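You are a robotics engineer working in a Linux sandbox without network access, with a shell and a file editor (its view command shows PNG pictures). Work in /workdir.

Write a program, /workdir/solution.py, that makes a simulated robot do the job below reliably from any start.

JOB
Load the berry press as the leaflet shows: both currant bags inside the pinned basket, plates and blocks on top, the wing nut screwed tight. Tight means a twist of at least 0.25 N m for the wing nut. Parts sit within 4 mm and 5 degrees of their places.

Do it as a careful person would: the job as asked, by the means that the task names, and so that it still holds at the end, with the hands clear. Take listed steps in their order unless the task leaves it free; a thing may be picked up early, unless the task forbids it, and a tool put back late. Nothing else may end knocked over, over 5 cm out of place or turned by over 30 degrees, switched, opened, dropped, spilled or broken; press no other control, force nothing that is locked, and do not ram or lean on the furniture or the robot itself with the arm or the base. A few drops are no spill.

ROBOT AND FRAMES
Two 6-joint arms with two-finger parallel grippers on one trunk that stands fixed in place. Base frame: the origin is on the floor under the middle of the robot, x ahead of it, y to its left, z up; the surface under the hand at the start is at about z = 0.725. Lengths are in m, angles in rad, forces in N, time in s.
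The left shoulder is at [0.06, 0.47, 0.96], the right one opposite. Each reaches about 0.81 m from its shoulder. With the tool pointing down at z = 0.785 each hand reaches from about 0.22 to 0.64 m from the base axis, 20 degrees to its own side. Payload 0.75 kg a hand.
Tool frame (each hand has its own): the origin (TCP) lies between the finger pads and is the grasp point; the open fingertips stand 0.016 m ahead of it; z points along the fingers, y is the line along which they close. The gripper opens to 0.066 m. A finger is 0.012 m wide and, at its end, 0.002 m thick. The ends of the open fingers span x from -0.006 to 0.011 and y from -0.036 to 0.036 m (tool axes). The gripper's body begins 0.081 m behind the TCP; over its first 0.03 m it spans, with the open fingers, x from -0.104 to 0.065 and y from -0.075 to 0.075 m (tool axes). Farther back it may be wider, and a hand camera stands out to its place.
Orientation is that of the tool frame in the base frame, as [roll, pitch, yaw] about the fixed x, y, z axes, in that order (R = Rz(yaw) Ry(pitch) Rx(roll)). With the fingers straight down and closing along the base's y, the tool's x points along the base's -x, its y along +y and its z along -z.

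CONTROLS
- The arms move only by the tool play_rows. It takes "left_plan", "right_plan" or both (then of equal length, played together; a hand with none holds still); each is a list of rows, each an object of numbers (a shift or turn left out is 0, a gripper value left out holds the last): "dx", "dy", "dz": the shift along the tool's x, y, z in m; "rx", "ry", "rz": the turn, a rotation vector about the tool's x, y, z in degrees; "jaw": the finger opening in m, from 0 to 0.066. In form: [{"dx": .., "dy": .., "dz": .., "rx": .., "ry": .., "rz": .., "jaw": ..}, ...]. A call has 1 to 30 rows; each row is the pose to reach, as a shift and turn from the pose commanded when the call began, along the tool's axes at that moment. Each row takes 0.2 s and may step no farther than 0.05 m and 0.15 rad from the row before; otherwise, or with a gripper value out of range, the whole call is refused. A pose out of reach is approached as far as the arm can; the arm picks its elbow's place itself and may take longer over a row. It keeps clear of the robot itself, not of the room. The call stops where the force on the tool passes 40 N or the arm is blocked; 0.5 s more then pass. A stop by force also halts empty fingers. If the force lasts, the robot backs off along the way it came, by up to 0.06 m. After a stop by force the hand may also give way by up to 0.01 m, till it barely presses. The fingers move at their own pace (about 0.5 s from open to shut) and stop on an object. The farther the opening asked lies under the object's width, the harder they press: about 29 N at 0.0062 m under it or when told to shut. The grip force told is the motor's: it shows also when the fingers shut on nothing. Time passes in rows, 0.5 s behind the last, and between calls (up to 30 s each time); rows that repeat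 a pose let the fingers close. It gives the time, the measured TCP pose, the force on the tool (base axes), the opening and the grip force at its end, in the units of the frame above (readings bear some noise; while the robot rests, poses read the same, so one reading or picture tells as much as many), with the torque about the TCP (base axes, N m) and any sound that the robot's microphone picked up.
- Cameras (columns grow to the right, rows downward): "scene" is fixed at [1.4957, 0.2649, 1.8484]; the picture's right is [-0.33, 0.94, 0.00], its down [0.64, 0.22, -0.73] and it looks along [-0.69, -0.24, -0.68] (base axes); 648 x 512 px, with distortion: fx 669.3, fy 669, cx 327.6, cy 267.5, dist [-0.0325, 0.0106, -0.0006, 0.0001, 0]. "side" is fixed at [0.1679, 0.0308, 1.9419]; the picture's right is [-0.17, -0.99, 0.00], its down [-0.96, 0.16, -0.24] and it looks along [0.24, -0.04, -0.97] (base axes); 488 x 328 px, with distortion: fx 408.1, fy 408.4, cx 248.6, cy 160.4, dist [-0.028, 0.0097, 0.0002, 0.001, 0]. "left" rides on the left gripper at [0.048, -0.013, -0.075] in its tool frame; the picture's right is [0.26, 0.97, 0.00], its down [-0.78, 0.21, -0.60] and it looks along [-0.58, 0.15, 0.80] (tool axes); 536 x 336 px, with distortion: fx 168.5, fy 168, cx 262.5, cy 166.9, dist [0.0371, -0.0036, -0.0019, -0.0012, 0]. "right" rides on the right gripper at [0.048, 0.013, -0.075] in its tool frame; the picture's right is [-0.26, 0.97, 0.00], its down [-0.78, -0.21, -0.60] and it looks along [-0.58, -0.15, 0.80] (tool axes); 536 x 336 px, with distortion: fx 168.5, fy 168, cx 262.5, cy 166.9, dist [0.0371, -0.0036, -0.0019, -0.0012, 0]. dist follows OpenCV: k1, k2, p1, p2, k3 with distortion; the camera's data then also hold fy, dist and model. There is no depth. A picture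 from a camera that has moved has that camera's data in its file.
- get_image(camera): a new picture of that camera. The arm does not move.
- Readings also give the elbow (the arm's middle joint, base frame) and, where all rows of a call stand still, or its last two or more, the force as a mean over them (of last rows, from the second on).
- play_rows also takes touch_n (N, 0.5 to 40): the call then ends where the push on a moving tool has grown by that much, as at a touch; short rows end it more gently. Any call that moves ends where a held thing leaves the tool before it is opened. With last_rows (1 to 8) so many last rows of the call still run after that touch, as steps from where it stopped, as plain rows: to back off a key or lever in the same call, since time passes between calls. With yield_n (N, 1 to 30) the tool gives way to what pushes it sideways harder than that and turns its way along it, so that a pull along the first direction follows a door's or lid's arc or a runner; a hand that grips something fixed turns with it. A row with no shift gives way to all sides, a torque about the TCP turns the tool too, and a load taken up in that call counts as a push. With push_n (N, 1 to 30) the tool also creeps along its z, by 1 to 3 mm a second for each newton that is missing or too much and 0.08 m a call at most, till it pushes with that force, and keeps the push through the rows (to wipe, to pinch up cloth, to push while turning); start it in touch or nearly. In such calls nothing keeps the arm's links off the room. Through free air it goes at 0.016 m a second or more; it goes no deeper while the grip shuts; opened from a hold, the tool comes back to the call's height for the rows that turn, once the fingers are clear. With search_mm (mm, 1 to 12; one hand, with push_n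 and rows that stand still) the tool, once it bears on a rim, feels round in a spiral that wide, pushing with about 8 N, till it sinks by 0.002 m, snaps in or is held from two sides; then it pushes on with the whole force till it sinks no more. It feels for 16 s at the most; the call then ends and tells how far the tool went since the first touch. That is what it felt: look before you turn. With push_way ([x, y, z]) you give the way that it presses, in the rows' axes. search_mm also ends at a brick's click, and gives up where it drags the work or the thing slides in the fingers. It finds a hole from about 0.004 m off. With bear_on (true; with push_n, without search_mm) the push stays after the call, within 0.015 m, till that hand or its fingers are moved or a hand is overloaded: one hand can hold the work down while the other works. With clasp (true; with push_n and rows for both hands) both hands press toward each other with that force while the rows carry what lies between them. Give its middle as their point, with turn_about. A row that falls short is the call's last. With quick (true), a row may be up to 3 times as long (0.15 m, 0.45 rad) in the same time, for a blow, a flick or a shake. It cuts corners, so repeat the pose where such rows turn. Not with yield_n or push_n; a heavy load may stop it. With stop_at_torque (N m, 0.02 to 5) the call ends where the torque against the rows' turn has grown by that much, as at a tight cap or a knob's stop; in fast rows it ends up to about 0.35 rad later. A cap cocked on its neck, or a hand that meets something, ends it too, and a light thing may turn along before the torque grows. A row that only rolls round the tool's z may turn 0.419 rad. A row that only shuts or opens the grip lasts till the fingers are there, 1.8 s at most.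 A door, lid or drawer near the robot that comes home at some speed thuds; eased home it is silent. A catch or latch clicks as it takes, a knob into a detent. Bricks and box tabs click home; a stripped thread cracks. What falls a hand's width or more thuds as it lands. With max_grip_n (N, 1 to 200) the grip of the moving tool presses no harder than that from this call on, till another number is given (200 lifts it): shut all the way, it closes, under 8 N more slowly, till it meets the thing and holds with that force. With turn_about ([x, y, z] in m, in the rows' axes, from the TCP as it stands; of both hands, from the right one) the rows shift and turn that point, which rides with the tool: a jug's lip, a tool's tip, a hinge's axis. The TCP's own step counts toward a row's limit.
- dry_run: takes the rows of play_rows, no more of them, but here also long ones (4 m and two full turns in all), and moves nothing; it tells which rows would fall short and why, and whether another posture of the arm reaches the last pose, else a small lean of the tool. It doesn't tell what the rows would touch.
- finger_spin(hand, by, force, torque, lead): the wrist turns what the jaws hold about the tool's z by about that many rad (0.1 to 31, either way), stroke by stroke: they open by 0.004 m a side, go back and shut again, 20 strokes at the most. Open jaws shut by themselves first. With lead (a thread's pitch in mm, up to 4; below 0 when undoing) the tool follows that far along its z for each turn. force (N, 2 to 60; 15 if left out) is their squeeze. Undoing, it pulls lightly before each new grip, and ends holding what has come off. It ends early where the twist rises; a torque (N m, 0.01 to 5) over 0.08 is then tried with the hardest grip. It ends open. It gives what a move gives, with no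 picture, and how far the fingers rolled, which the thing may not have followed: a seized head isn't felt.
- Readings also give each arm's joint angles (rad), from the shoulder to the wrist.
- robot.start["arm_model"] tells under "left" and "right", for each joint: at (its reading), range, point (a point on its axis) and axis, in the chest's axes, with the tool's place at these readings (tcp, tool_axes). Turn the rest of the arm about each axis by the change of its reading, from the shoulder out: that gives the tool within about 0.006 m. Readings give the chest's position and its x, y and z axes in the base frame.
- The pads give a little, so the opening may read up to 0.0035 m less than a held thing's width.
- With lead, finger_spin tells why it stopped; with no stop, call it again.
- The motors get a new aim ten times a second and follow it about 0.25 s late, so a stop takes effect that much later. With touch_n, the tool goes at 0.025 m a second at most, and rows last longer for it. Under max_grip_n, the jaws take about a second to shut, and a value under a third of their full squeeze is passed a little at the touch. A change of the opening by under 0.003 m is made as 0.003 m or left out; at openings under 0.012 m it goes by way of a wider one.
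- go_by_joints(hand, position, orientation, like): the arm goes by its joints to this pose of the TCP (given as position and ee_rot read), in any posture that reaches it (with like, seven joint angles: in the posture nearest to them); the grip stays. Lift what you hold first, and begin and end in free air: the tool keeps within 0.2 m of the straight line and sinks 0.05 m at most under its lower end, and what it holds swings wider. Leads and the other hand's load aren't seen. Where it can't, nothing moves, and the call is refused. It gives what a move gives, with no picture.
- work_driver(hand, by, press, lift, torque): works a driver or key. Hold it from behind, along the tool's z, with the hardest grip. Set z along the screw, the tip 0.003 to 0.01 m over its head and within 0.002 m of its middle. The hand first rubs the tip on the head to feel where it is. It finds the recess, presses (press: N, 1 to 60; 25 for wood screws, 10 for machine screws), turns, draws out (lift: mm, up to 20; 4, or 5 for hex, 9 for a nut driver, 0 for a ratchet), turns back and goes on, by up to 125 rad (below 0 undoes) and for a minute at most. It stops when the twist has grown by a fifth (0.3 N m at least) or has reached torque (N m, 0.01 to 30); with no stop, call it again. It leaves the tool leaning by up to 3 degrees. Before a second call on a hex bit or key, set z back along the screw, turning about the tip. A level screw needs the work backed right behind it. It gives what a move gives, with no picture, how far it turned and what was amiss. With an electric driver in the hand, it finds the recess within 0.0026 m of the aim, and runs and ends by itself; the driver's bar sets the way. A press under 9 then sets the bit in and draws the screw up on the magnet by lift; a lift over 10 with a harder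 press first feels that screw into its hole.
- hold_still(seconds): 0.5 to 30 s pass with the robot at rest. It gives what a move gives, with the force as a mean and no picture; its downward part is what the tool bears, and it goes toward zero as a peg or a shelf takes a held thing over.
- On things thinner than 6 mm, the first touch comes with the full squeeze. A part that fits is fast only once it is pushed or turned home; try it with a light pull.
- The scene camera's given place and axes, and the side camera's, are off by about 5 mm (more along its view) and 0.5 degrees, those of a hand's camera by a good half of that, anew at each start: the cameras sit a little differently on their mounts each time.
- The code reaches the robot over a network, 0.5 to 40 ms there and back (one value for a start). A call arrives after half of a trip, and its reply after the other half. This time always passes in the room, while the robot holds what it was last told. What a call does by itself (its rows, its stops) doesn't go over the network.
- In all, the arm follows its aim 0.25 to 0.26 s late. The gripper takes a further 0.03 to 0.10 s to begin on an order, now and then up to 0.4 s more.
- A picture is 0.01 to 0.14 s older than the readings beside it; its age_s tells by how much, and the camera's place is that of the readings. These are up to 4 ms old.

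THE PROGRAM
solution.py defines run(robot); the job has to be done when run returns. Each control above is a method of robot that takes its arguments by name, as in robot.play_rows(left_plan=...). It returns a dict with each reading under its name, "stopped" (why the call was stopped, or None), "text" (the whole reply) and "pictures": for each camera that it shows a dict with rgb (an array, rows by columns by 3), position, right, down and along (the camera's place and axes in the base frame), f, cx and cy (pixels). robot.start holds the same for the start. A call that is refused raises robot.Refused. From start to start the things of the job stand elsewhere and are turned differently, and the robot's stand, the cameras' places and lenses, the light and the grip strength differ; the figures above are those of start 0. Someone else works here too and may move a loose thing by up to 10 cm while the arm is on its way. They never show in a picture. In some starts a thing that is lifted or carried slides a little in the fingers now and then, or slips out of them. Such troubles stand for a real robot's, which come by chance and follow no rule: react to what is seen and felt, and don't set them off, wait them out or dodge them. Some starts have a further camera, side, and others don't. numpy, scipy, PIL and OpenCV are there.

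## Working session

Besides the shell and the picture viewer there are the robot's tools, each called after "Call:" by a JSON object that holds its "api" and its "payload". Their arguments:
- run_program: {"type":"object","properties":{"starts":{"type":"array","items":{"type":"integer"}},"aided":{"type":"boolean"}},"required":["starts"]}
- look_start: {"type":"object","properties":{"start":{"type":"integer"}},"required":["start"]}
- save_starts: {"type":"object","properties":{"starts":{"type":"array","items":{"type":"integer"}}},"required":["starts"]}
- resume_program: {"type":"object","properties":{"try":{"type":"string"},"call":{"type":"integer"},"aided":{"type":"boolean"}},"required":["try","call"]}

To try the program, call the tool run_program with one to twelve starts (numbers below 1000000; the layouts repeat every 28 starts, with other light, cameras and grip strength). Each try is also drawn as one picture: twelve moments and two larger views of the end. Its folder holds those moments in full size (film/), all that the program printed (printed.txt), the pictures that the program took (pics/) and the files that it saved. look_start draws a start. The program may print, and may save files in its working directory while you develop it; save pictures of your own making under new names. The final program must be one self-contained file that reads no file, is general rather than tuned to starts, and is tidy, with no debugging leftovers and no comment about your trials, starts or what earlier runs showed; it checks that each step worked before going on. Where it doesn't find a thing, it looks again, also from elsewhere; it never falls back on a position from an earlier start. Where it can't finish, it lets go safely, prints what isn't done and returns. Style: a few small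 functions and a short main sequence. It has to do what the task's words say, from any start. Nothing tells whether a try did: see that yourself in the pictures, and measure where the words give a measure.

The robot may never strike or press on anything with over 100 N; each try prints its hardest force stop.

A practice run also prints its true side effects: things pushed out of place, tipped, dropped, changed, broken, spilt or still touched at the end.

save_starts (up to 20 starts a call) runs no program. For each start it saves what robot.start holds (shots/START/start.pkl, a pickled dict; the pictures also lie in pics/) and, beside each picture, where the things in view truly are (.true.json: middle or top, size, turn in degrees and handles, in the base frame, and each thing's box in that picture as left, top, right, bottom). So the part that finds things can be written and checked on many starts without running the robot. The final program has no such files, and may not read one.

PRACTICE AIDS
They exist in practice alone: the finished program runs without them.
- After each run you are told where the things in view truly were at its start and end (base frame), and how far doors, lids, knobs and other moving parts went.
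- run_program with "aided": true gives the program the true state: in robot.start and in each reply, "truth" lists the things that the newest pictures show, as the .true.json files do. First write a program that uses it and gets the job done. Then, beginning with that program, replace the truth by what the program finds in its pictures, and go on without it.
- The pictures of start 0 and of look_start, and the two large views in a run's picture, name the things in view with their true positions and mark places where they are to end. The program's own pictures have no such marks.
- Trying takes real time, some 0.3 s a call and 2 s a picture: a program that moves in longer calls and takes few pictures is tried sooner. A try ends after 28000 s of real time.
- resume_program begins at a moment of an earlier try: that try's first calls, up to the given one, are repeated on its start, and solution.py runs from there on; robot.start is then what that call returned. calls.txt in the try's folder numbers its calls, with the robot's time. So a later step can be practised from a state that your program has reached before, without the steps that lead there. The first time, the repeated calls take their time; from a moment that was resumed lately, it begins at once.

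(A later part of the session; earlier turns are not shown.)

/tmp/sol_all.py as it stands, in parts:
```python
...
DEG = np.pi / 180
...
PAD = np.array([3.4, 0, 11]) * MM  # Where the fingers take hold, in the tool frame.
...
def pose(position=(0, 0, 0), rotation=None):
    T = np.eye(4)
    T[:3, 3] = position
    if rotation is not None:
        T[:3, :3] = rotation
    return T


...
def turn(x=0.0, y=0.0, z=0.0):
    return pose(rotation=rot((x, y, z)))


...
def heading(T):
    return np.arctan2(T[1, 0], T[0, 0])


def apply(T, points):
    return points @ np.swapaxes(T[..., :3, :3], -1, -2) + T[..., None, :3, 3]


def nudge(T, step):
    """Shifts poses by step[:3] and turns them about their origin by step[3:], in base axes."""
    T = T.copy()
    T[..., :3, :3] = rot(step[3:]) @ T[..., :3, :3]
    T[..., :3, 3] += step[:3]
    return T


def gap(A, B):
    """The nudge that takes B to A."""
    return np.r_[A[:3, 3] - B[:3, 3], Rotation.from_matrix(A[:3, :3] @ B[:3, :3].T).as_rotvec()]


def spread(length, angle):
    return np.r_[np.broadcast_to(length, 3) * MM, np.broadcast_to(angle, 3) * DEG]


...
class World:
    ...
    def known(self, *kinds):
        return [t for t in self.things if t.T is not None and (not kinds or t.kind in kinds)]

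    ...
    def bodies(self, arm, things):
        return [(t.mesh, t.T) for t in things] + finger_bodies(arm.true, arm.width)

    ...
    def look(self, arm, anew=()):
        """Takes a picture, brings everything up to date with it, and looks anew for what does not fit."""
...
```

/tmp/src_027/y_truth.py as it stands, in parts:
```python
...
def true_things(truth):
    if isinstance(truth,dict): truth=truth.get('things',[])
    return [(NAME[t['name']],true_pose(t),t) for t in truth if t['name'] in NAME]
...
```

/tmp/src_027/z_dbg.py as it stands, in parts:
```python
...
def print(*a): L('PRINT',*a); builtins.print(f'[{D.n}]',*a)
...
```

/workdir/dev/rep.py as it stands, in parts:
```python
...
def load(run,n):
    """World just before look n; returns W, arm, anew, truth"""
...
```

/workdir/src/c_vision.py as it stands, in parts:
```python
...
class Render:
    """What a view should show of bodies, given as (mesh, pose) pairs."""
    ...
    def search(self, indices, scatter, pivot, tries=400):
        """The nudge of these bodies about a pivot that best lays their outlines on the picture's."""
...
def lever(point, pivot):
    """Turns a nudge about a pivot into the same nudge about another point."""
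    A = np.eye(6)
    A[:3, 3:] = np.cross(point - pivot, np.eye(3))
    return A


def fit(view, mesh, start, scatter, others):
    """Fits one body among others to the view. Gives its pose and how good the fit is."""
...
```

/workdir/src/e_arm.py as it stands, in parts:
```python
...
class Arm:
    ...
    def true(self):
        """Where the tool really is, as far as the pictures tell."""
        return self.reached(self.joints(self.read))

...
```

```bash
cd /workdir; cat > dev/t_set.py <<'EOF'
"""lists looks with a load: run, n, kind, first, fit, errors (from logs and next state)"""
from pins import *
OFF=dict(black=(0,.027,.05),green=(0,.027,.05),bag=(0,.0315,.036),plate=(0,.031,.0167),block=(0,0,.012),nut=(0,0,.0197),pin=(0,0,.031))
import glob,re
rows=[]
for run in sorted(glob.glob('runs/02[1-7]_*')):
    first=True; lasthand=None
    for l in open(run+'/log.txt'):
        if l.startswith('>> take'): first=True; lasthand=None
        m=re.match(r' *(\d+) c\d+.*\*(\w+):([\d.]+).*hand \(([^)]*)\)',l)
        if not m: continue
        n=int(m[1]); hand=np.array(m[4].split(),float); moved=lasthand is None or abs(hand-lasthand).max()>.25; lasthand=hand
        try: d=pickle.load(open(f'{run}/dbg/{n+1:03d}.pkl','rb'))['state']; TT=true_things(pickle.load(open(f'{run}/dbg/{n:03d}.pkl','rb'))['truth'])
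        except FileNotFoundError: continue
        a=[a for a in d['arms'] if a['load'] is not None]
        if not a: continue
        t=d['things'][a[0]['load']]; kind=t['kind']; T=t['T']; c=apply(T,np.array([OFF[kind]]))[0]
        cand=[tt for k,_,tt in TT if k==kind]
        if not cand: continue
        tt=min(cand,key=lambda tt:norm(tt['centre']-c)); e=c-tt['centre']
        dt=tt.get('tilt',0)-np.arccos(T[2,2].clip(-1,1))/DEG
        rows.append(dict(run=run[5:],n=n,kind=kind,first=first,moved=moved,fit=float(m[3]),e=e*1e3,dt=dt)); first=False
pickle.dump(rows,open('/tmp/held.pkl','wb'))
for kind in OFF:
    R=[r for r in rows if r['kind']==kind]; F=[r for r in R if r['first']]
    print(kind,len(R),'first',len(F),np.percentile([r['fit'] for r in F],[0,2,10,50,90]),'all',np.percentile([r['fit'] for r in R],[0,2,10,50,90]),'moved',sum(r['moved'] for r in R))
    print('    bad tilt first',[(r['run'][-3:],r['n'],r['fit'],round(r['dt'])) for r in F if abs(r['dt'])>(3 if kind!='pin' else 8)])
    print('    low first',[(r['run'][-3:],r['n'],r['fit'],round(r['dt']),r['e'].round().astype(int).tolist()) for r in sorted(F,key=lambda r:r['fit'])[:6]])
EOF
time ./py dev/t_set.py
```

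```text
black 691 first 82 [0.11 0.19 0.41 0.51 0.56] all [0.03 0.06 0.27 0.43 0.52] moved 172
    bad tilt first []
    low first [('125', 68, 0.11, -2, [-1, 4, 15]), ('178', 68, 0.17, 3, [3, 1, -3]), ('168', 85, 0.2, -2, [-4, -5, 0]), ('155', 54, 0.24, 0, [3, -3, 0]), ('127', 64, 0.3, 0, [4, -1, 0]), ('142', 88, 0.38, -1, [-4, 0, 0])]
green 600 first 79 [0.31 0.38 0.43 0.51 0.58] all [0.24 0.3  0.38 0.45 0.53] moved 133
    bad tilt first []
    low first [('177', 99, 0.31, 2, [1, 0, -2]), ('150', 72, 0.35, 1, [0, 1, 17]), ('127', 79, 0.4, 0, [4, -1, 0]), ('155', 69, 0.4, 0, [3, 0, -1]), ('122', 77, 0.42, 1, [1, 0, 16]), ('143', 74, 0.42, 0, [-2, 2, 1])]
bag 1004 first 209 [0.13 0.28 0.37 0.46 0.56] all [0.06 0.13 0.27 0.4  0.57] moved 268
    bad tilt first []
    low first [('143', 47, 0.13, 1, [2, 3, 0]), ('142', 65, 0.24, 0, [-2, -1, 0]), ('136', 41, 0.25, 0, [-1, 1, 0]), ('166', 87, 0.27, 0, [-5, 0, 0]), ('127', 52, 0.28, 0, [-3, 1, 1]), ('157', 58, 0.29, -1, [0, 0, 0])]
plate 887 first 126 [0.26 0.31 0.37 0.51 0.58] all [0.09 0.16 0.23 0.51 0.58] moved 149
    bad tilt first [('132', 147, 0.31, -4), ('169', 154, 0.32, 3)]
    low first [('148', 185, 0.26, 0, [3, 4, 1]), ('119', 124, 0.29, -2, [0, -1, 0]), ('131', 181, 0.31, -1, [-1, -4, -1]), ('132', 147, 0.31, -4, [2, -1, 1]), ('163', 121, 0.32, -2, [8, 0, -1]), ('169', 154, 0.32, 3, [7, -1, 2])]
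block 700 first 147 [0.26 0.37 0.43 0.54 0.7 ] all [0.08 0.13 0.24 0.37 0.58] moved 182
    bad tilt first [('129', 22, 0.33, 17), ('133', 167, 0.59, 11), ('157', 19, 0.38, 15), ('157', 181, 0.42, 24)]
    low first [('177', 30, 0.26, 1, [0, -1, 0]), ('129', 22, 0.33, 17, [0, 0, -2]), ('152', 160, 0.37, -1, [2, -3, 0]), ('148', 204, 0.37, -3, [3, 3, 2]), ('146', 222, 0.38, -1, [-4, 2, 1]), ('157', 19, 0.38, 15, [1, -1, -2])]
nut 280 first 55 [0.3  0.33 0.39 0.47 0.53] all [0.3  0.37 0.41 0.47 0.55] moved 63
    bad tilt first []
    low first [('120', 184, 0.3, 0, [-3, 3, 1]), ('176', 193, 0.33, 0, [-3, 4, 1]), ('113', 183, 0.36, -1, [9, 1, 0]), ('150', 196, 0.36, -1, [1, 2, 0]), ('137', 178, 0.38, 0, [1, 1, 0]), ('171', 184, 0.39, -1, [-4, 1, 1])]
pin 1068 first 219 [0.05 0.18 0.26 0.36 0.47] all [0.05 0.17 0.25 0.38 0.51] moved 263
    bad tilt first []
    low first [('177', 162, 0.05, 0, [-2, 6, 0]), ('148', 277, 0.11, 0, [-5, 1, 0]), ('177', 121, 0.11, -1, [3, 4, 0]), ('148', 266, 0.14, -1, [-4, 1, 0]), ('177', 140, 0.17, 1, [5, -2, -1]), ('118', 103, 0.21, 0, [-4, 1, -1])]
real	1m40.181s
user	0m24.159s
sys	0m22.365s
```

```bash
cd /workdir; cat > dev/t_wide.py <<'EOF'
from rep import *
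import sys
OFF=dict(black=(0,.027,.05),green=(0,.027,.05),bag=(0,.0315,.036),plate=(0,.031,.0167),block=(0,0,.012),nut=(0,0,.0197),pin=(0,0,.031))
rows=pickle.load(open('/tmp/held.pkl','rb')); rg=np.random.default_rng(0)
rows=[r for r in rows if r['moved'] and r['kind']!='pin']
sel=[]; cnt={}
for r in rows:
    key=(r['run'],r['kind'],r['n']//25); bad=r['fit']<dict(plate=.2,block=.2).get(r['kind'],.28) or abs(r['dt'])>4
    if bad and cnt.get(key,0)<2: cnt[key]=cnt.get(key,0)+1; sel.append(r)
    elif not bad and rg.random()<.12: sel.append(r)
part=int(sys.argv[1]); sel=sel[part::2]; print(len(sel),flush=True)
def err(T,kind,TT):
    c=apply(T,np.array([OFF[kind]]))[0]; tt=min([tt for k,_,tt in TT if k==kind],key=lambda tt:norm(tt['centre']-c))
    return np.r_[(c-tt['centre'])*1e3,tt.get('tilt',0)-np.arccos(T[2,2].clip(-1,1))/DEG,(tt['yaw']-heading(T)/DEG+90)%180-90]
out=[]
for r in sel:
    W,arm,anew,TT=load(r['run'],r['n']); t=arm.load; before=arm.in_hand.copy(); t0=time.time(); v=W.look(arm); t1=time.time()
    others=W.bodies(arm,[x for x in W.known() if x is not t and norm((x.middle-t.middle)[:2])<.15]); P=arm.true@pose(PAD)
    C=[]
    for a in range(-28,29,7):
        S=P@turn(y=a*DEG)@inv(P)@arm.true@before
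        S=nudge(S,lever(S[:3,3],P[:3,3])@Render(v,[(t.mesh,S)]+others).search([0],spread(3,3),P[:3,3],300))
        T,s=fit(v,t.mesh,S,spread(2,2.5),others); C.append((s,a,T,gap(inv(P)@T@inv(before)@pose(PAD),np.eye(4))/spread(1,1),err(T,t.kind,TT)))
    out.append((r,t.fit,err(t.T,t.kind,TT),C)); b=max(C,key=lambda c:c[0])
    print(r['run'][-3:],r['n'],r['kind'],'F' if r['first'] else ' ',f'{t.fit or 0:.2f}',err(t.T,t.kind,TT).round().astype(int),'| wide',f'{b[0]:.2f}',b[1],b[4].round().astype(int),'slide',b[3].round().astype(int),f'{time.time()-t1:.1f}s',flush=True)
pickle.dump(out,open(f'/tmp/wide{part}.pkl','wb'))
EOF
(./py dev/t_wide.py 0 > /tmp/w0.txt 2>&1 & ./py dev/t_wide.py 1 > /tmp/w1.txt 2>&1; wait); cat /tmp/w0.txt /tmp/w1.txt | awk '{print}' | python -c "
import sys,re
L=[l.rstrip() for l in sys.stdin if 'wide' in l]; print(len(L))
for l in sorted(L):
    a,b=map(float,re.findall(r' (0\.\d\d) ',l)[:2])
    if b>1.15*a+.02 or max(a,b)<.25: print(l)
"
```

```text
133
119 71 green   0.37 [-2  0 -1  1  0] | wide 0.47 21 [ 10  -8  -3 -14  -2] slide [ 3  1  5 -2 16 -1] 1.3s
122 50 bag F 0.45 [3 2 0 0 0] | wide 0.59 -7 [ 5  3 -1 -3 -2] slide [ 1 -2  0  2 -3 -1] 1.0s
125 68 black F 0.12 [-1  4 14 -2  2] | wide 0.22 -14 [  3  15  10 -17   0] slide [ -3  -2   3   8 -16   1] 1.0s
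125 69 black   0.23 [ 0  8 12 -2  2] | wide 0.36 0 [-1  6  6  0  0] slide [-4  2  7  1 -2 -3] 0.9s
125 71 black   0.31 [-3  2 13  0 -1] | wide 0.39 7 [-4 -2  6  2 -2] slide [-4  2  9  1  1 -2] 1.2s
126 121 bag F 0.44 [ 9  9 -1  0  0] | wide 0.54 -7 [ 9  9 -1 -3  0] slide [ 1  1  2  0 -3  1] 0.8s
127 79 green F 0.39 [ 4 -1  0  0  2] | wide 0.57 0 [ 4 -1  0  0  0] slide [ 0 -1  0  6  0 -5] 1.2s
128 69 bag F 0.39 [ 3  0 -1  0  0] | wide 0.52 -28 [  2  -2  -2 -22   3] slide [  4  -1   4  -1 -22   3] 1.2s
129 22 block F 0.31 [ 0  0 -2 17 -5] | wide 0.55 0 [ 2 -1 -1 13 -1] slide [-1 -2 -3 -2  2  7] 0.8s
132 154 plate   0.18 [-1 -2  2 -1  0] | wide 0.20 -7 [-1  1  0 -5 -3] slide [-1  0  3  4 -6 -3] 1.7s
134 155 plate   0.18 [ 2  5 -1 -3 -1] | wide 0.24 28 [  4   8 -10 -35  -6] slide [-2  1  1  0 34 -5] 1.2s
134 156 plate   0.16 [ 3  6  0 -2 -1] | wide 0.19 28 [  4  12  -4 -26  -3] slide [ 2  2 -4  4 25 -3] 1.6s
136 41 bag F 0.25 [-1  1  0  0  0] | wide 0.60 -7 [ 0  3 -1 -3 -1] slide [ 1 -3  1  1 -3  0] 0.8s
139 61 bag F 0.47 [-5 -2  0  0  1] | wide 0.61 -14 [ -4  -4  -1 -11   1] slide [  2   1   3   1 -11   1] 1.0s
142 44 bag   0.42 [-3 -3  2  5 -2] | wide 0.60 21 [ -2   2   2 -17  -2] slide [-5  0  7 -4 22 -1] 1.0s
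142 65 bag F 0.24 [-2 -1  0  0 -1] | wide 0.60 0 [-1  0 -1  0  0] slide [ 0 -3  1  0  0  0] 1.1s
143 47 bag F 0.12 [ 2  3  0  1 -2] | wide 0.56 -14 [ 4  6  0 -5 -3] slide [ 3 -3 -1  2 -6 -1] 0.9s
144 177 plate   0.17 [-5 -2  3  1  1] | wide 0.21 7 [-3  0 -1 -5  3] slide [-2 -1  2  5  7  2] 3.1s
144 178 plate   0.15 [-6 -4  1  1  2] | wide 0.17 7 [-6 -5  1  1  1] slide [3 0 0 1 0 0] 1.7s
146 222 block F 0.38 [-4  2  1 -1 -1] | wide 0.46 14 [ -4   3  -3 -10   0] slide [-2 -2  0 -1 10  2] 1.0s
146 72 bag   0.25 [-4 -1  0  6 -2] | wide 0.31 -7 [-4  1 -2  6  0] slide [ 0  2  5  3 -1  1] 1.3s
146 83 bag F 0.41 [-4  2  0  0  0] | wide 0.61 0 [-3  2 -1  0  0] slide [ 0 -2  1  0  0  0] 1.2s
155 54 black F 0.23 [ 3 -3  0  0  0] | wide 0.40 0 [ 2 -2  1  0  0] slide [ 0  1  0  2 -1  1] 1.6s
155 69 green F 0.37 [ 3  0 -1  1  2] | wide 0.50 0 [ 3  0 -1  0 -1] slide [ 0  0  1  6  1 -5] 1.0s
157 181 block F 0.40 [ 4 -2 -4 24  0] | wide 0.50 14 [ 4 -3 -2 21  0] slide [-1 -1 -2 -4  1  1] 0.8s
157 19 block F 0.37 [ 1 -1 -2 15 -5] | wide 0.57 0 [ 4 -2 -1 12 -1] slide [ 0 -4 -3 -1  1  6] 1.0s
168 103 black   0.23 [-4  0 -4  6  1] | wide 0.40 -14 [-1 -2  0  1  0] slide [  1   0  -1  -1 -13  -1] 1.4s
168 104 black   0.04 [-16  13 -16  32   8] | wide 0.13 -28 [-10  -1  -1   7   3] slide [  1  -3  -4   3 -28  -9] 1.4s
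168 137 black   0.21 [-3 -1  1  4  2] | wide 0.32 -7 [ 0 -3  0  1  0] slide [  0   0   2  -4 -13  -1] 1.1s
168 138 black   0.13 [-10  10   2  24   1] | wide 0.30 -14 [-5 -1 -1  7 -3] slide [  1   1   7  -2 -16  -5] 1.9s
168 150 black   0.04 [-17  18 -13  46   7] | wide 0.10 -14 [-17   1  -5  31   6] slide [ -9   0  -2   2 -18  -3] 1.3s
168 151 black   0.05 [-17  14 -10  44   5] | wide 0.09 -28 [-15   4   4  26   3] slide [ -1   3  -3   2 -23  -5] 1.3s
168 85 black F 0.20 [-4 -5  0 -2 -3] | wide 0.31 7 [-2 -2  3 -4  1] slide [-5  0 -2  5  4  6] 1.0s
168 89 black   0.19 [-4 -1  0  1 -3] | wide 0.38 7 [-1 -1  0  0  0] slide [-1  3  2  3 -1  2] 1.2s
169 185 block   0.19 [17 -2 27 50 -2] | wide 0.34 28 [11  1 15 17 -4] slide [ 1  2  3 -1 36 -2] 1.2s
169 186 block   0.11 [19 -4 29 57 -1] | wide 0.34 21 [14  0 27 35 -1] slide [ 0  2 -5 -5 23  1] 1.6s
169 202 block   0.14 [26 -3 10 44 -1] | wide 0.24 14 [25 -3  2 28  0] slide [ 0  0  3 -1 18  0] 1.6s
169 203 block   0.13 [26 -3  9 45 -1] | wide 0.25 21 [23 -3  3 25 -1] slide [ 0  1  1  1 21  0] 1.7s
171 40 bag F 0.48 [-1  3  1  1 -2] | wide 0.60 7 [ 0  4 -1 -3 -2] slide [-1 -1  1 -3  4  1] 1.0s
173 73 black F 0.43 [-1 -5  0  1 -1] | wide 0.57 7 [-1 -5 -1  0  0] slide [ 0  1  2 -3  1  5] 1.7s
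175 102 bag   0.09 [11  1 -5 46 27] | wide 0.16 21 [ 4 -3 -1 32 24] slide [-4  4 -4  0 17  0] 1.3s
175 103 bag   0.10 [10  0 -6 46 27] | wide 0.17 28 [ 3 -4  0 23 24] slide [-8  4 -5 -2 23  3] 1.1s
175 29 bag   0.21 [-4 -2  0 11  3] | wide 0.23 -28 [-3 -1 -1 -3 -1] slide [  3  -2   5  -2 -20  -3] 1.1s
175 34 bag   0.24 [ 0 -1 -1  3  2] | wide 0.23 0 [ 0  0 -1  2  2] slide [ 0  0  2 -2  0  0] 1.3s
175 50 bag   0.07 [ -1  -1 -53 102  29] | wide 0.15 -7 [-11   4 -49  89  33] slide [ -6  -1   4   9 -14   2] 1.0s
175 51 bag   0.07 [ -4  -3 -55 108  22] | wide 0.14 0 [ -9   2 -57 101  23] slide [-4 -3  4  5 -7  0] 0.9s
175 85 bag   0.15 [ 0 -3 -2 18  3] | wide 0.23 28 [-2 -3  0 -4  2] slide [-7  0 -1  1 28  0] 1.0s
178 68 black F 0.16 [ 3  1 -2  3  6] | wide 0.35 7 [ 1  0 -4  1 -1] slide [ 1  1  3 -7  2 -3] 1.2s
```

```bash
cd /workdir; cat > dev/t_pinf.py <<'EOF'
import glob,re,sys
for run in sorted(glob.glob('/workdir/runs/'+sys.argv[1])):
    F=[(int(l.split()[0]),int(l.split()[1]),l.split(None,2)[2].strip()) for l in open(run+'/forces.txt')]
    L=open(run+'/log.txt').read().split('\n')
    for i,l in enumerate(L):
        if l.startswith('>> take') and l.split()[3]==sys.argv[2]:
            m=re.match(r' *(\d+) c\d+ \d+s . (\[.*?\])',L[i+2])
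            if m: print(run[-3:],m[1],m[2].replace('  ',' '),re.search(r'toolz (\[.*?\])',l)[1].replace(' ',''),*[f[2].replace('  ',' ').replace('[ ','[') for f in F if f[1]==int(m[1])][:5],'STOP' if L[i+3].startswith('STOP') else re.search(r'hand \(.*?\)',L[i+3])[0] if 'hand' in L[i+3] else '')
EOF
python dev/t_pinf.py '02[67]_*' pin | cut -c1-170
```

```text
144 123 [333 252 33] [-0.0,-0.84,-0.54] [-9 7 8] [-9 8 7] [1 -1 -1] [-2 2 2] [-1 2 -5] STOP
144 128 [555 365 36] [-0.0,-0.91,-0.42] [-9 3 5] [-6 2 5] [8 -3 -7] hand (-0.9 0.6 -0.6 -0.0 -0.2 0.3)
144 143 [330 258 35] [-0.0,-0.91,-0.42] [-9 8 8] [-1 1 10] [7 -6 -5] hand (1.0 -0.0 -0.3 0.2 -0.6 0.0)
148 122 [320 400 33] [-0.0,-0.8,-0.6] [-8 4 17] [-8 2 14] [-8 2 11] [-6 0 6] [0 0 0] STOP
148 128 [330 396 36] [-0.0,-0.91,-0.42] [-7 2 10] [-5 0 9] [7 0 -8] hand (-1.3 0.4 0.8 -0.1 -0.9 -0.2)
148 143 [632 313 37] [0.1,-0.99,-0.0] [-17  5  7] [-2 1 6] [-2 1 -6] hand (0.7 0.8 0.1 -0.3 0.0 -0.3)
148 152 [582 322 34] [-0.0,-0.84,-0.54] [-15  5 10] [-11  4  7] [9 -4 -6] hand (-3.1 0.2 0.8 0.1 -0.3 0.5)
156 145 [419 168 36] [-0.0,-0.94,0.34] [-3 6 15] [-3 6 18] [-2 4 16] [0 4 14] [1 3 12] hand (-0.3 0.4 3.4 -0.3 0.0 0.1)
156 155 [482 245 33] [-0.0,-0.8,-0.6] [-19  8 15] [-2 4 14] [8 1 14] [8 0 12] [-1 3 11] hand (-2.3 0.1 4.7 0.1 -0.5 -0.1)
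156 170 [691 314 36] [0.21,-0.85,0.49] [0 4 11] [13 0 0] [9 -1 -5] [12 -11  0] [5 -6 -2] 
156 175 [692 310 36] [0.21,-0.75,0.63] [-20  3 10] [-4 2 7] [19 -1 -7] hand (2.7 -1.6 2.6 -0.1 0.1 -1.0)
156 184 [620 354 33] [-0.0,-0.8,-0.6] [-18  6 10] [-18  6  9] [17 -7 -7] hand (-3.3 -0.4 4.3 0.2 -0.2 0.7)
157 100 [406 401 34] [-0.0,-0.8,-0.6] [-6 1 5] [-5 -1 3] [7 0 -8] hand (0.8 0.6 -1.5 -0.4 0.3 -0.0)
157 115 [248 255 35] [-0.1,-0.86,0.5] [0 1 12] [1 0 9] [2 -2 6] [6 -4 -8] hand (0.1 1.6 0.3 -0.6 -0.3 -0.7)
157 125 [327 399 35] [-0.0,-0.8,-0.6] [-6 1 8] [-6 1 13] [6 0 -9] hand (0.3 0.7 0.3 -0.3 0.1 0.1)
158 106 [602 191 36] [0.1,-0.98,0.17] [-9 5 10] [-12  7  6] [11 -6 -5] hand (0.4 1.0 1.4 -0.4 -0.3 -0.5)
158 115 [525 202 33] [-0.0,-0.8,-0.6] [-7 4 7] [-4 3 7] [8 -6 -6] hand (-1.4 0.2 1.4 0.2 0.2 0.6)
158 130 [328 264 36] [0.21,-0.92,-0.33] [-9 7 20] [-10  8 18] [-9 8 16] [-7 6 13] [-9 7 12] hand (0.3 1.7 3.0 -0.2 -0.1 0.3)
158 139 [390 363 33] [-0.0,-0.84,-0.54] [-9 2 12] [-10  2 11] [-8 2 7] [9 -1 -6] hand (-0.9 -1.2 0.1 -0.2 0.1 0.2)
159 111 [408 185 36] [-0.0,-0.87,-0.48] [-7 6 8] [-4 4 6] [5 -5 -6] hand (0.0 -0.4 0.9 0.1 -0.2 0.2)
159 126 [653 350 34] [-0.0,-0.87,-0.48] [-11  1  6] [-3 1 4] [7 -3 -6] hand (-0.8 -0.6 0.2 0.2 -0.2 -0.1)
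163 80 [682 349 30] [-0.0,-0.8,-0.6] [-12  4  7] [-10  3  5] [12 -4 -8] hand (0.7 0.2 -0.1 0.0 -0.1 0.0)
163 95 [309 377 38] [0.1,-0.99,-0.0] [-4 2 9] [-4 2 6] [3 -1 -7] hand (-1.6 -1.5 -1.2 0.4 -0.2 0.6)
163 105 [299 400 32] [-0.0,-0.8,-0.6] [-6 0 13] [-7 0 14] [-6 0 8] [-5 0 3] [6 1 -8] hand (0.8 1.0 0.7 -0.1 0.1 -0.4)
164 93 [325 243 37] [-0.0,-1.0,-0.0] [2 -1 3] [-2 2 3] [-1 1 -7] hand (-0.9 0.2 -0.6 0.1 -0.5 0.4)
164 102 [452 237 32] [-0.0,-0.8,-0.6] [-9 4 6] [-6 4 7] [12 -6 -7] hand (1.6 -1.6 -1.5 0.0 0.7 0.5)
164 117 [330 454 38] [-0.1,-0.99,-0.0] [1 1 4] [-3 0 4] [6 0 -7] hand (-0.6 0.5 -1.1 -0.2 -0.9 0.2)
164 127 [453 446 33] [-0.0,-0.84,-0.54] [-7 0 4] [-11  0  5] [10 -1 -6] hand (1.3 -0.7 -0.4 0.2 -0.7 -0.2)
165 92 [321 323 33] [-0.0,-0.8,-0.6] [-10  5 10] [-6 4 11] [7 -4 -8] hand (1.4 -1.4 1.0 0.0 0.7 -0.1)
165 108 [370 324 38] [-0.1,-0.99,-0.0] [-7 3 5] [-5 1 4] [6 -4 -7] hand (-0.5 0.5 -0.3 -0.2 0.4 0.0)
165 118 [442 260 32] [-0.0,-0.8,-0.6] [-12  9  8] [-2 1 8] [10 -8 -7] hand (-0.5 -0.1 -0.2 0.2 0.1 0.1)
166 151 [354 317 35] [-0.0,-0.87,-0.48] [-10  4 10] [-7 4 9] [5 -2 -6] hand (-1.3 -1.2 -0.2 0.2 -0.1 -0.1)
166 166 [304 393 32] [-0.0,-0.8,-0.6] [-4 0 6] [-4 -1 9] [5 1 -8] hand (-0.1 0.4 0.0 -0.1 -0.5 -0.5)
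167 120 [297 214 38] [-0.0,-1.0,-0.0] [-5 6 4] [-3 4 3] [6 -6 -7] hand (0.2 0.9 -1.2 0.1 0.3 -0.0)
167 130 [391 214 33] [-0.0,-0.8,-0.6] [-12  6  7] [-12  6  6] [11 -5 -6] hand (0.5 0.2 1.2 0.0 -0.2 -0.1)
167 145 [515 205 38] [-0.0,-1.0,-0.0] [-1 1 3] [-6 4 5] [12 -6 -6] hand (-0.8 1.2 -0.2 -0.1 -1.4 0.2)
167 155 [433 204 32] [-0.0,-0.8,-0.6] [-5 5 5] [-3 4 6] [6 -6 -6] hand (-0.5 -0.3 0.1 0.3 0.1 0.2)
169 95 [594 131 34] [-0.0,-0.8,-0.6] [-16  7  9] [-14  6  7] [14 -7 -8] hand (-1.5 1.4 2.6 -0.2 -0.7 -0.0)
169 109 [244 257 32] [0.1,-0.86,-0.5] [-7 10 21] [-6 10 16] [-6 9 15] [-3 7 14] [-2 7 13] hand (-0.3 2.0 3.7 -0.5 -0.0 -0.5)
169 118 [270 204 35] [-0.0,-0.91,-0.42] [-8 7 11] [1 -2 3] [0 -3 7] [-1 0 -5] [13 -16  3] STOP
169 123 [273 206 31] [-0.0,-0.75,-0.66] [-8 8 16] [-7 9 13] [-2 4 11] [-2 4 12] [5 -4 -7] hand (-0.3 -1.4 3.2 0.2 -0.4 -0.4)
170 115 [452 376 38] [-0.0,-1.0,-0.0] [-3 1 4] [-4 0 4] [-3 0 -1] [-4 1 2] [0 -1 -6] STOP
170 121 [447 372 38] [-0.0,-1.0,-0.0] [2 -1 4] [-2 1 3] [7 -3 -7] hand (-0.8 -0.0 -0.6 0.0 -1.1 0.7)
170 131 [529 320 31] [-0.0,-0.8,-0.6] [-12  5  9] [-6 2 8] [10 -5 -6] hand (-0.4 -0.0 1.0 0.3 -0.2 0.1)
170 145 [626 198 35] [-0.0,-0.94,0.34] [-5 2 5] [-6 3 6] [10 -6 -6] hand (0.6 -0.9 -0.8 -0.0 -0.7 0.2)
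170 154 [566 248 34] [-0.0,-0.87,-0.48] [-13  4  6] [0 2 5] [13 -4 -6] hand (0.1 0.4 0.2 -0.2 -0.2 -0.4)
171 89 [313 239 36] [-0.0,-0.91,-0.42] [-6 7 7] [2 0 1] [2 0 7] [4 -2 -6] [10 -14  2] STOP
171 94 [331 145 33] [-0.0,-0.8,-0.6] [-6 6 10] [4 -2 0] [0 1 7] [6 -5 -7] [-8 11 -2] STOP
171 99 [313 239 35] [-0.0,-0.91,-0.42] [-5 4 7] [-4 5 9] [5 -3 -7] hand (0.9 -0.8 -0.4 0.2 -0.0 -0.2)
171 114 [330 143 32] [-0.0,-0.75,-0.66] [-6 7 11] [-6 4 8] [4 -2 -10] hand (-1.0 -1.8 -0.8 0.8 -0.6 -0.7)
172 121 [333 251 33] [-0.0,-0.8,-0.6] [-9 8 11] [-8 7 10] [8 -8 -7] hand (-0.6 -2.0 0.9 0.3 0.3 -0.4)
172 135 [552 364 35] [-0.0,-0.91,-0.42] [-12  3 10] [-11  4  8] [9 -3 -7] hand (-0.3 0.2 1.7 0.5 -0.7 -0.1)
173 104 [597 369 36] [-0.0,-0.91,-0.42] [-12  3 10] [-10  4  9] [9 -2 -6] hand (0.3 0.7 1.4 -0.3 -0.1 0.2)
173 119 [373 351 34] [-0.0,-0.91,-0.42] [1 0 8] [4 -1 10] [6 -4 -6] hand (0.3 -2.3 0.9 0.4 0.1 -0.7)
174 95 [332 317 34] [-0.0,-0.8,-0.6] [-7 7 10] [-6 4 10] [5 -6 -8] hand (0.0 1.6 0.1 -0.4 0.5 0.9)
174 110 [312 212 37] [-0.0,-1.0,-0.0] [-4 6 3] [-5 5 4] [4 -3 -6] hand (-0.6 0.9 -1.1 0.1 -0.0 0.1)
174 120 [345 170 31] [-0.0,-0.75,-0.66] [-4 -14  6] [-2 -6 4] [4 14 -7] hand (-2.1 -0.2 4.7 -0.4 0.3 0.4)
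176 92 [322 399 33] [-0.0,-0.8,-0.6] [-5 1 12] [-6 0 11] [0 0 2] [0 0 2] [5 0 -8] STOP
176 97 [320 396 34] [-0.0,-0.91,-0.42] [-7 1 12] [-6 3 10] [-5 3 14] [8 0 -8] hand (0.7 1.0 1.3 0.1 -0.6 0.0)
176 111 [631 313 37] [0.1,-0.99,-0.0] [-18  6  8] [3 0 3] [4 -2 -6] hand (-0.5 1.0 0.0 -0.5 0.4 -0.2)
176 120 [581 325 34] [-0.0,-0.8,-0.6] [-9 3 8] [-9 4 7] [8 -4 -8] hand (-1.6 -0.2 0.6 0.2 0.1 -0.1)
177 120 [425 421 34] [-0.0,-0.8,-0.6] [-15  2 18] [-14  2 17] [-12  2 15] [-11  0 13] [-8 -1 11] hand (-1.0 -2.9 4.0 0.5 0.3 -0.2)
177 139 [503 365 38] [-0.0,-1.0,-0.0] [0 0 11] [-2 0 11] [-3 -1 10] [-5 -1 6] [4 -1 -6] hand (-0.9 1.4 2.0 0.4 -0.8 1.0)
177 147 [559 461 32] [-0.0,-0.8,-0.6] [-15  0 12] [-16 -1 11] [-13 -1 10] [-9 0 8] [12 2 -6] hand (-1.5 2.9 4.6 -0.2 -0.5 -0.4)
177 161 [312 61 38] [-0.0,-1.0,-0.0] [-8 12 12] [-9 15 10] [-6 10 8] [4 -5 -5] hand (-2.6 -2.7 4.1 0.5 -0.4 -0.0)
177 171 [324 25 36] [-0.0,-0.91,-0.42] [-5 -10  8] [-4 -6 6] [5 9 -6] hand (-1.7 0.8 0.6 0.1 -0.5 0.9)
178 96 [584 431 31] [-0.0,-0.8,-0.6] [-19 -2  5] [-11  0  5] [18 2 -6] hand (0.7 0.6 -0.5 0.2 -0.4 0.2)
178 114 [519 318 31] [-0.0,-0.84,-0.54] [-16  8  8] [-6 3 7] [11 -6 -7] hand (0.9 0.1 -0.5 0.1 -0.4 0.3)
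179 109 [524 268 37] [-0.0,-1.0,-0.0] [-10  4  4] [-10  4  4] [7 -3 -6] hand (-0.2 -0.0 -1.6 0.1 0.1 0.4)
179 118 [560 309 33] [-0.0,-0.8,-0.6] [-15  2 10] [-11  1  8] [11 -1 -6] hand (-2.0 0.6 1.8 0.2 -0.9 -0.5)
179 133 [312 324 39] [-0.0,-1.0,-0.0] [-6 4 7] [-2 2 5] [-2 0 -7] hand (-3.0 1.4 1.1 -0.4 -0.2 -0.0)
179 142 [358 431 33] [-0.0,-0.75,-0.66] [1 4 11] [1 4 11] [0 4 11] [2 6 11] [6 1 -7] hand (1.4 0.1 1.6 0.1 0.8 -0.3)
```

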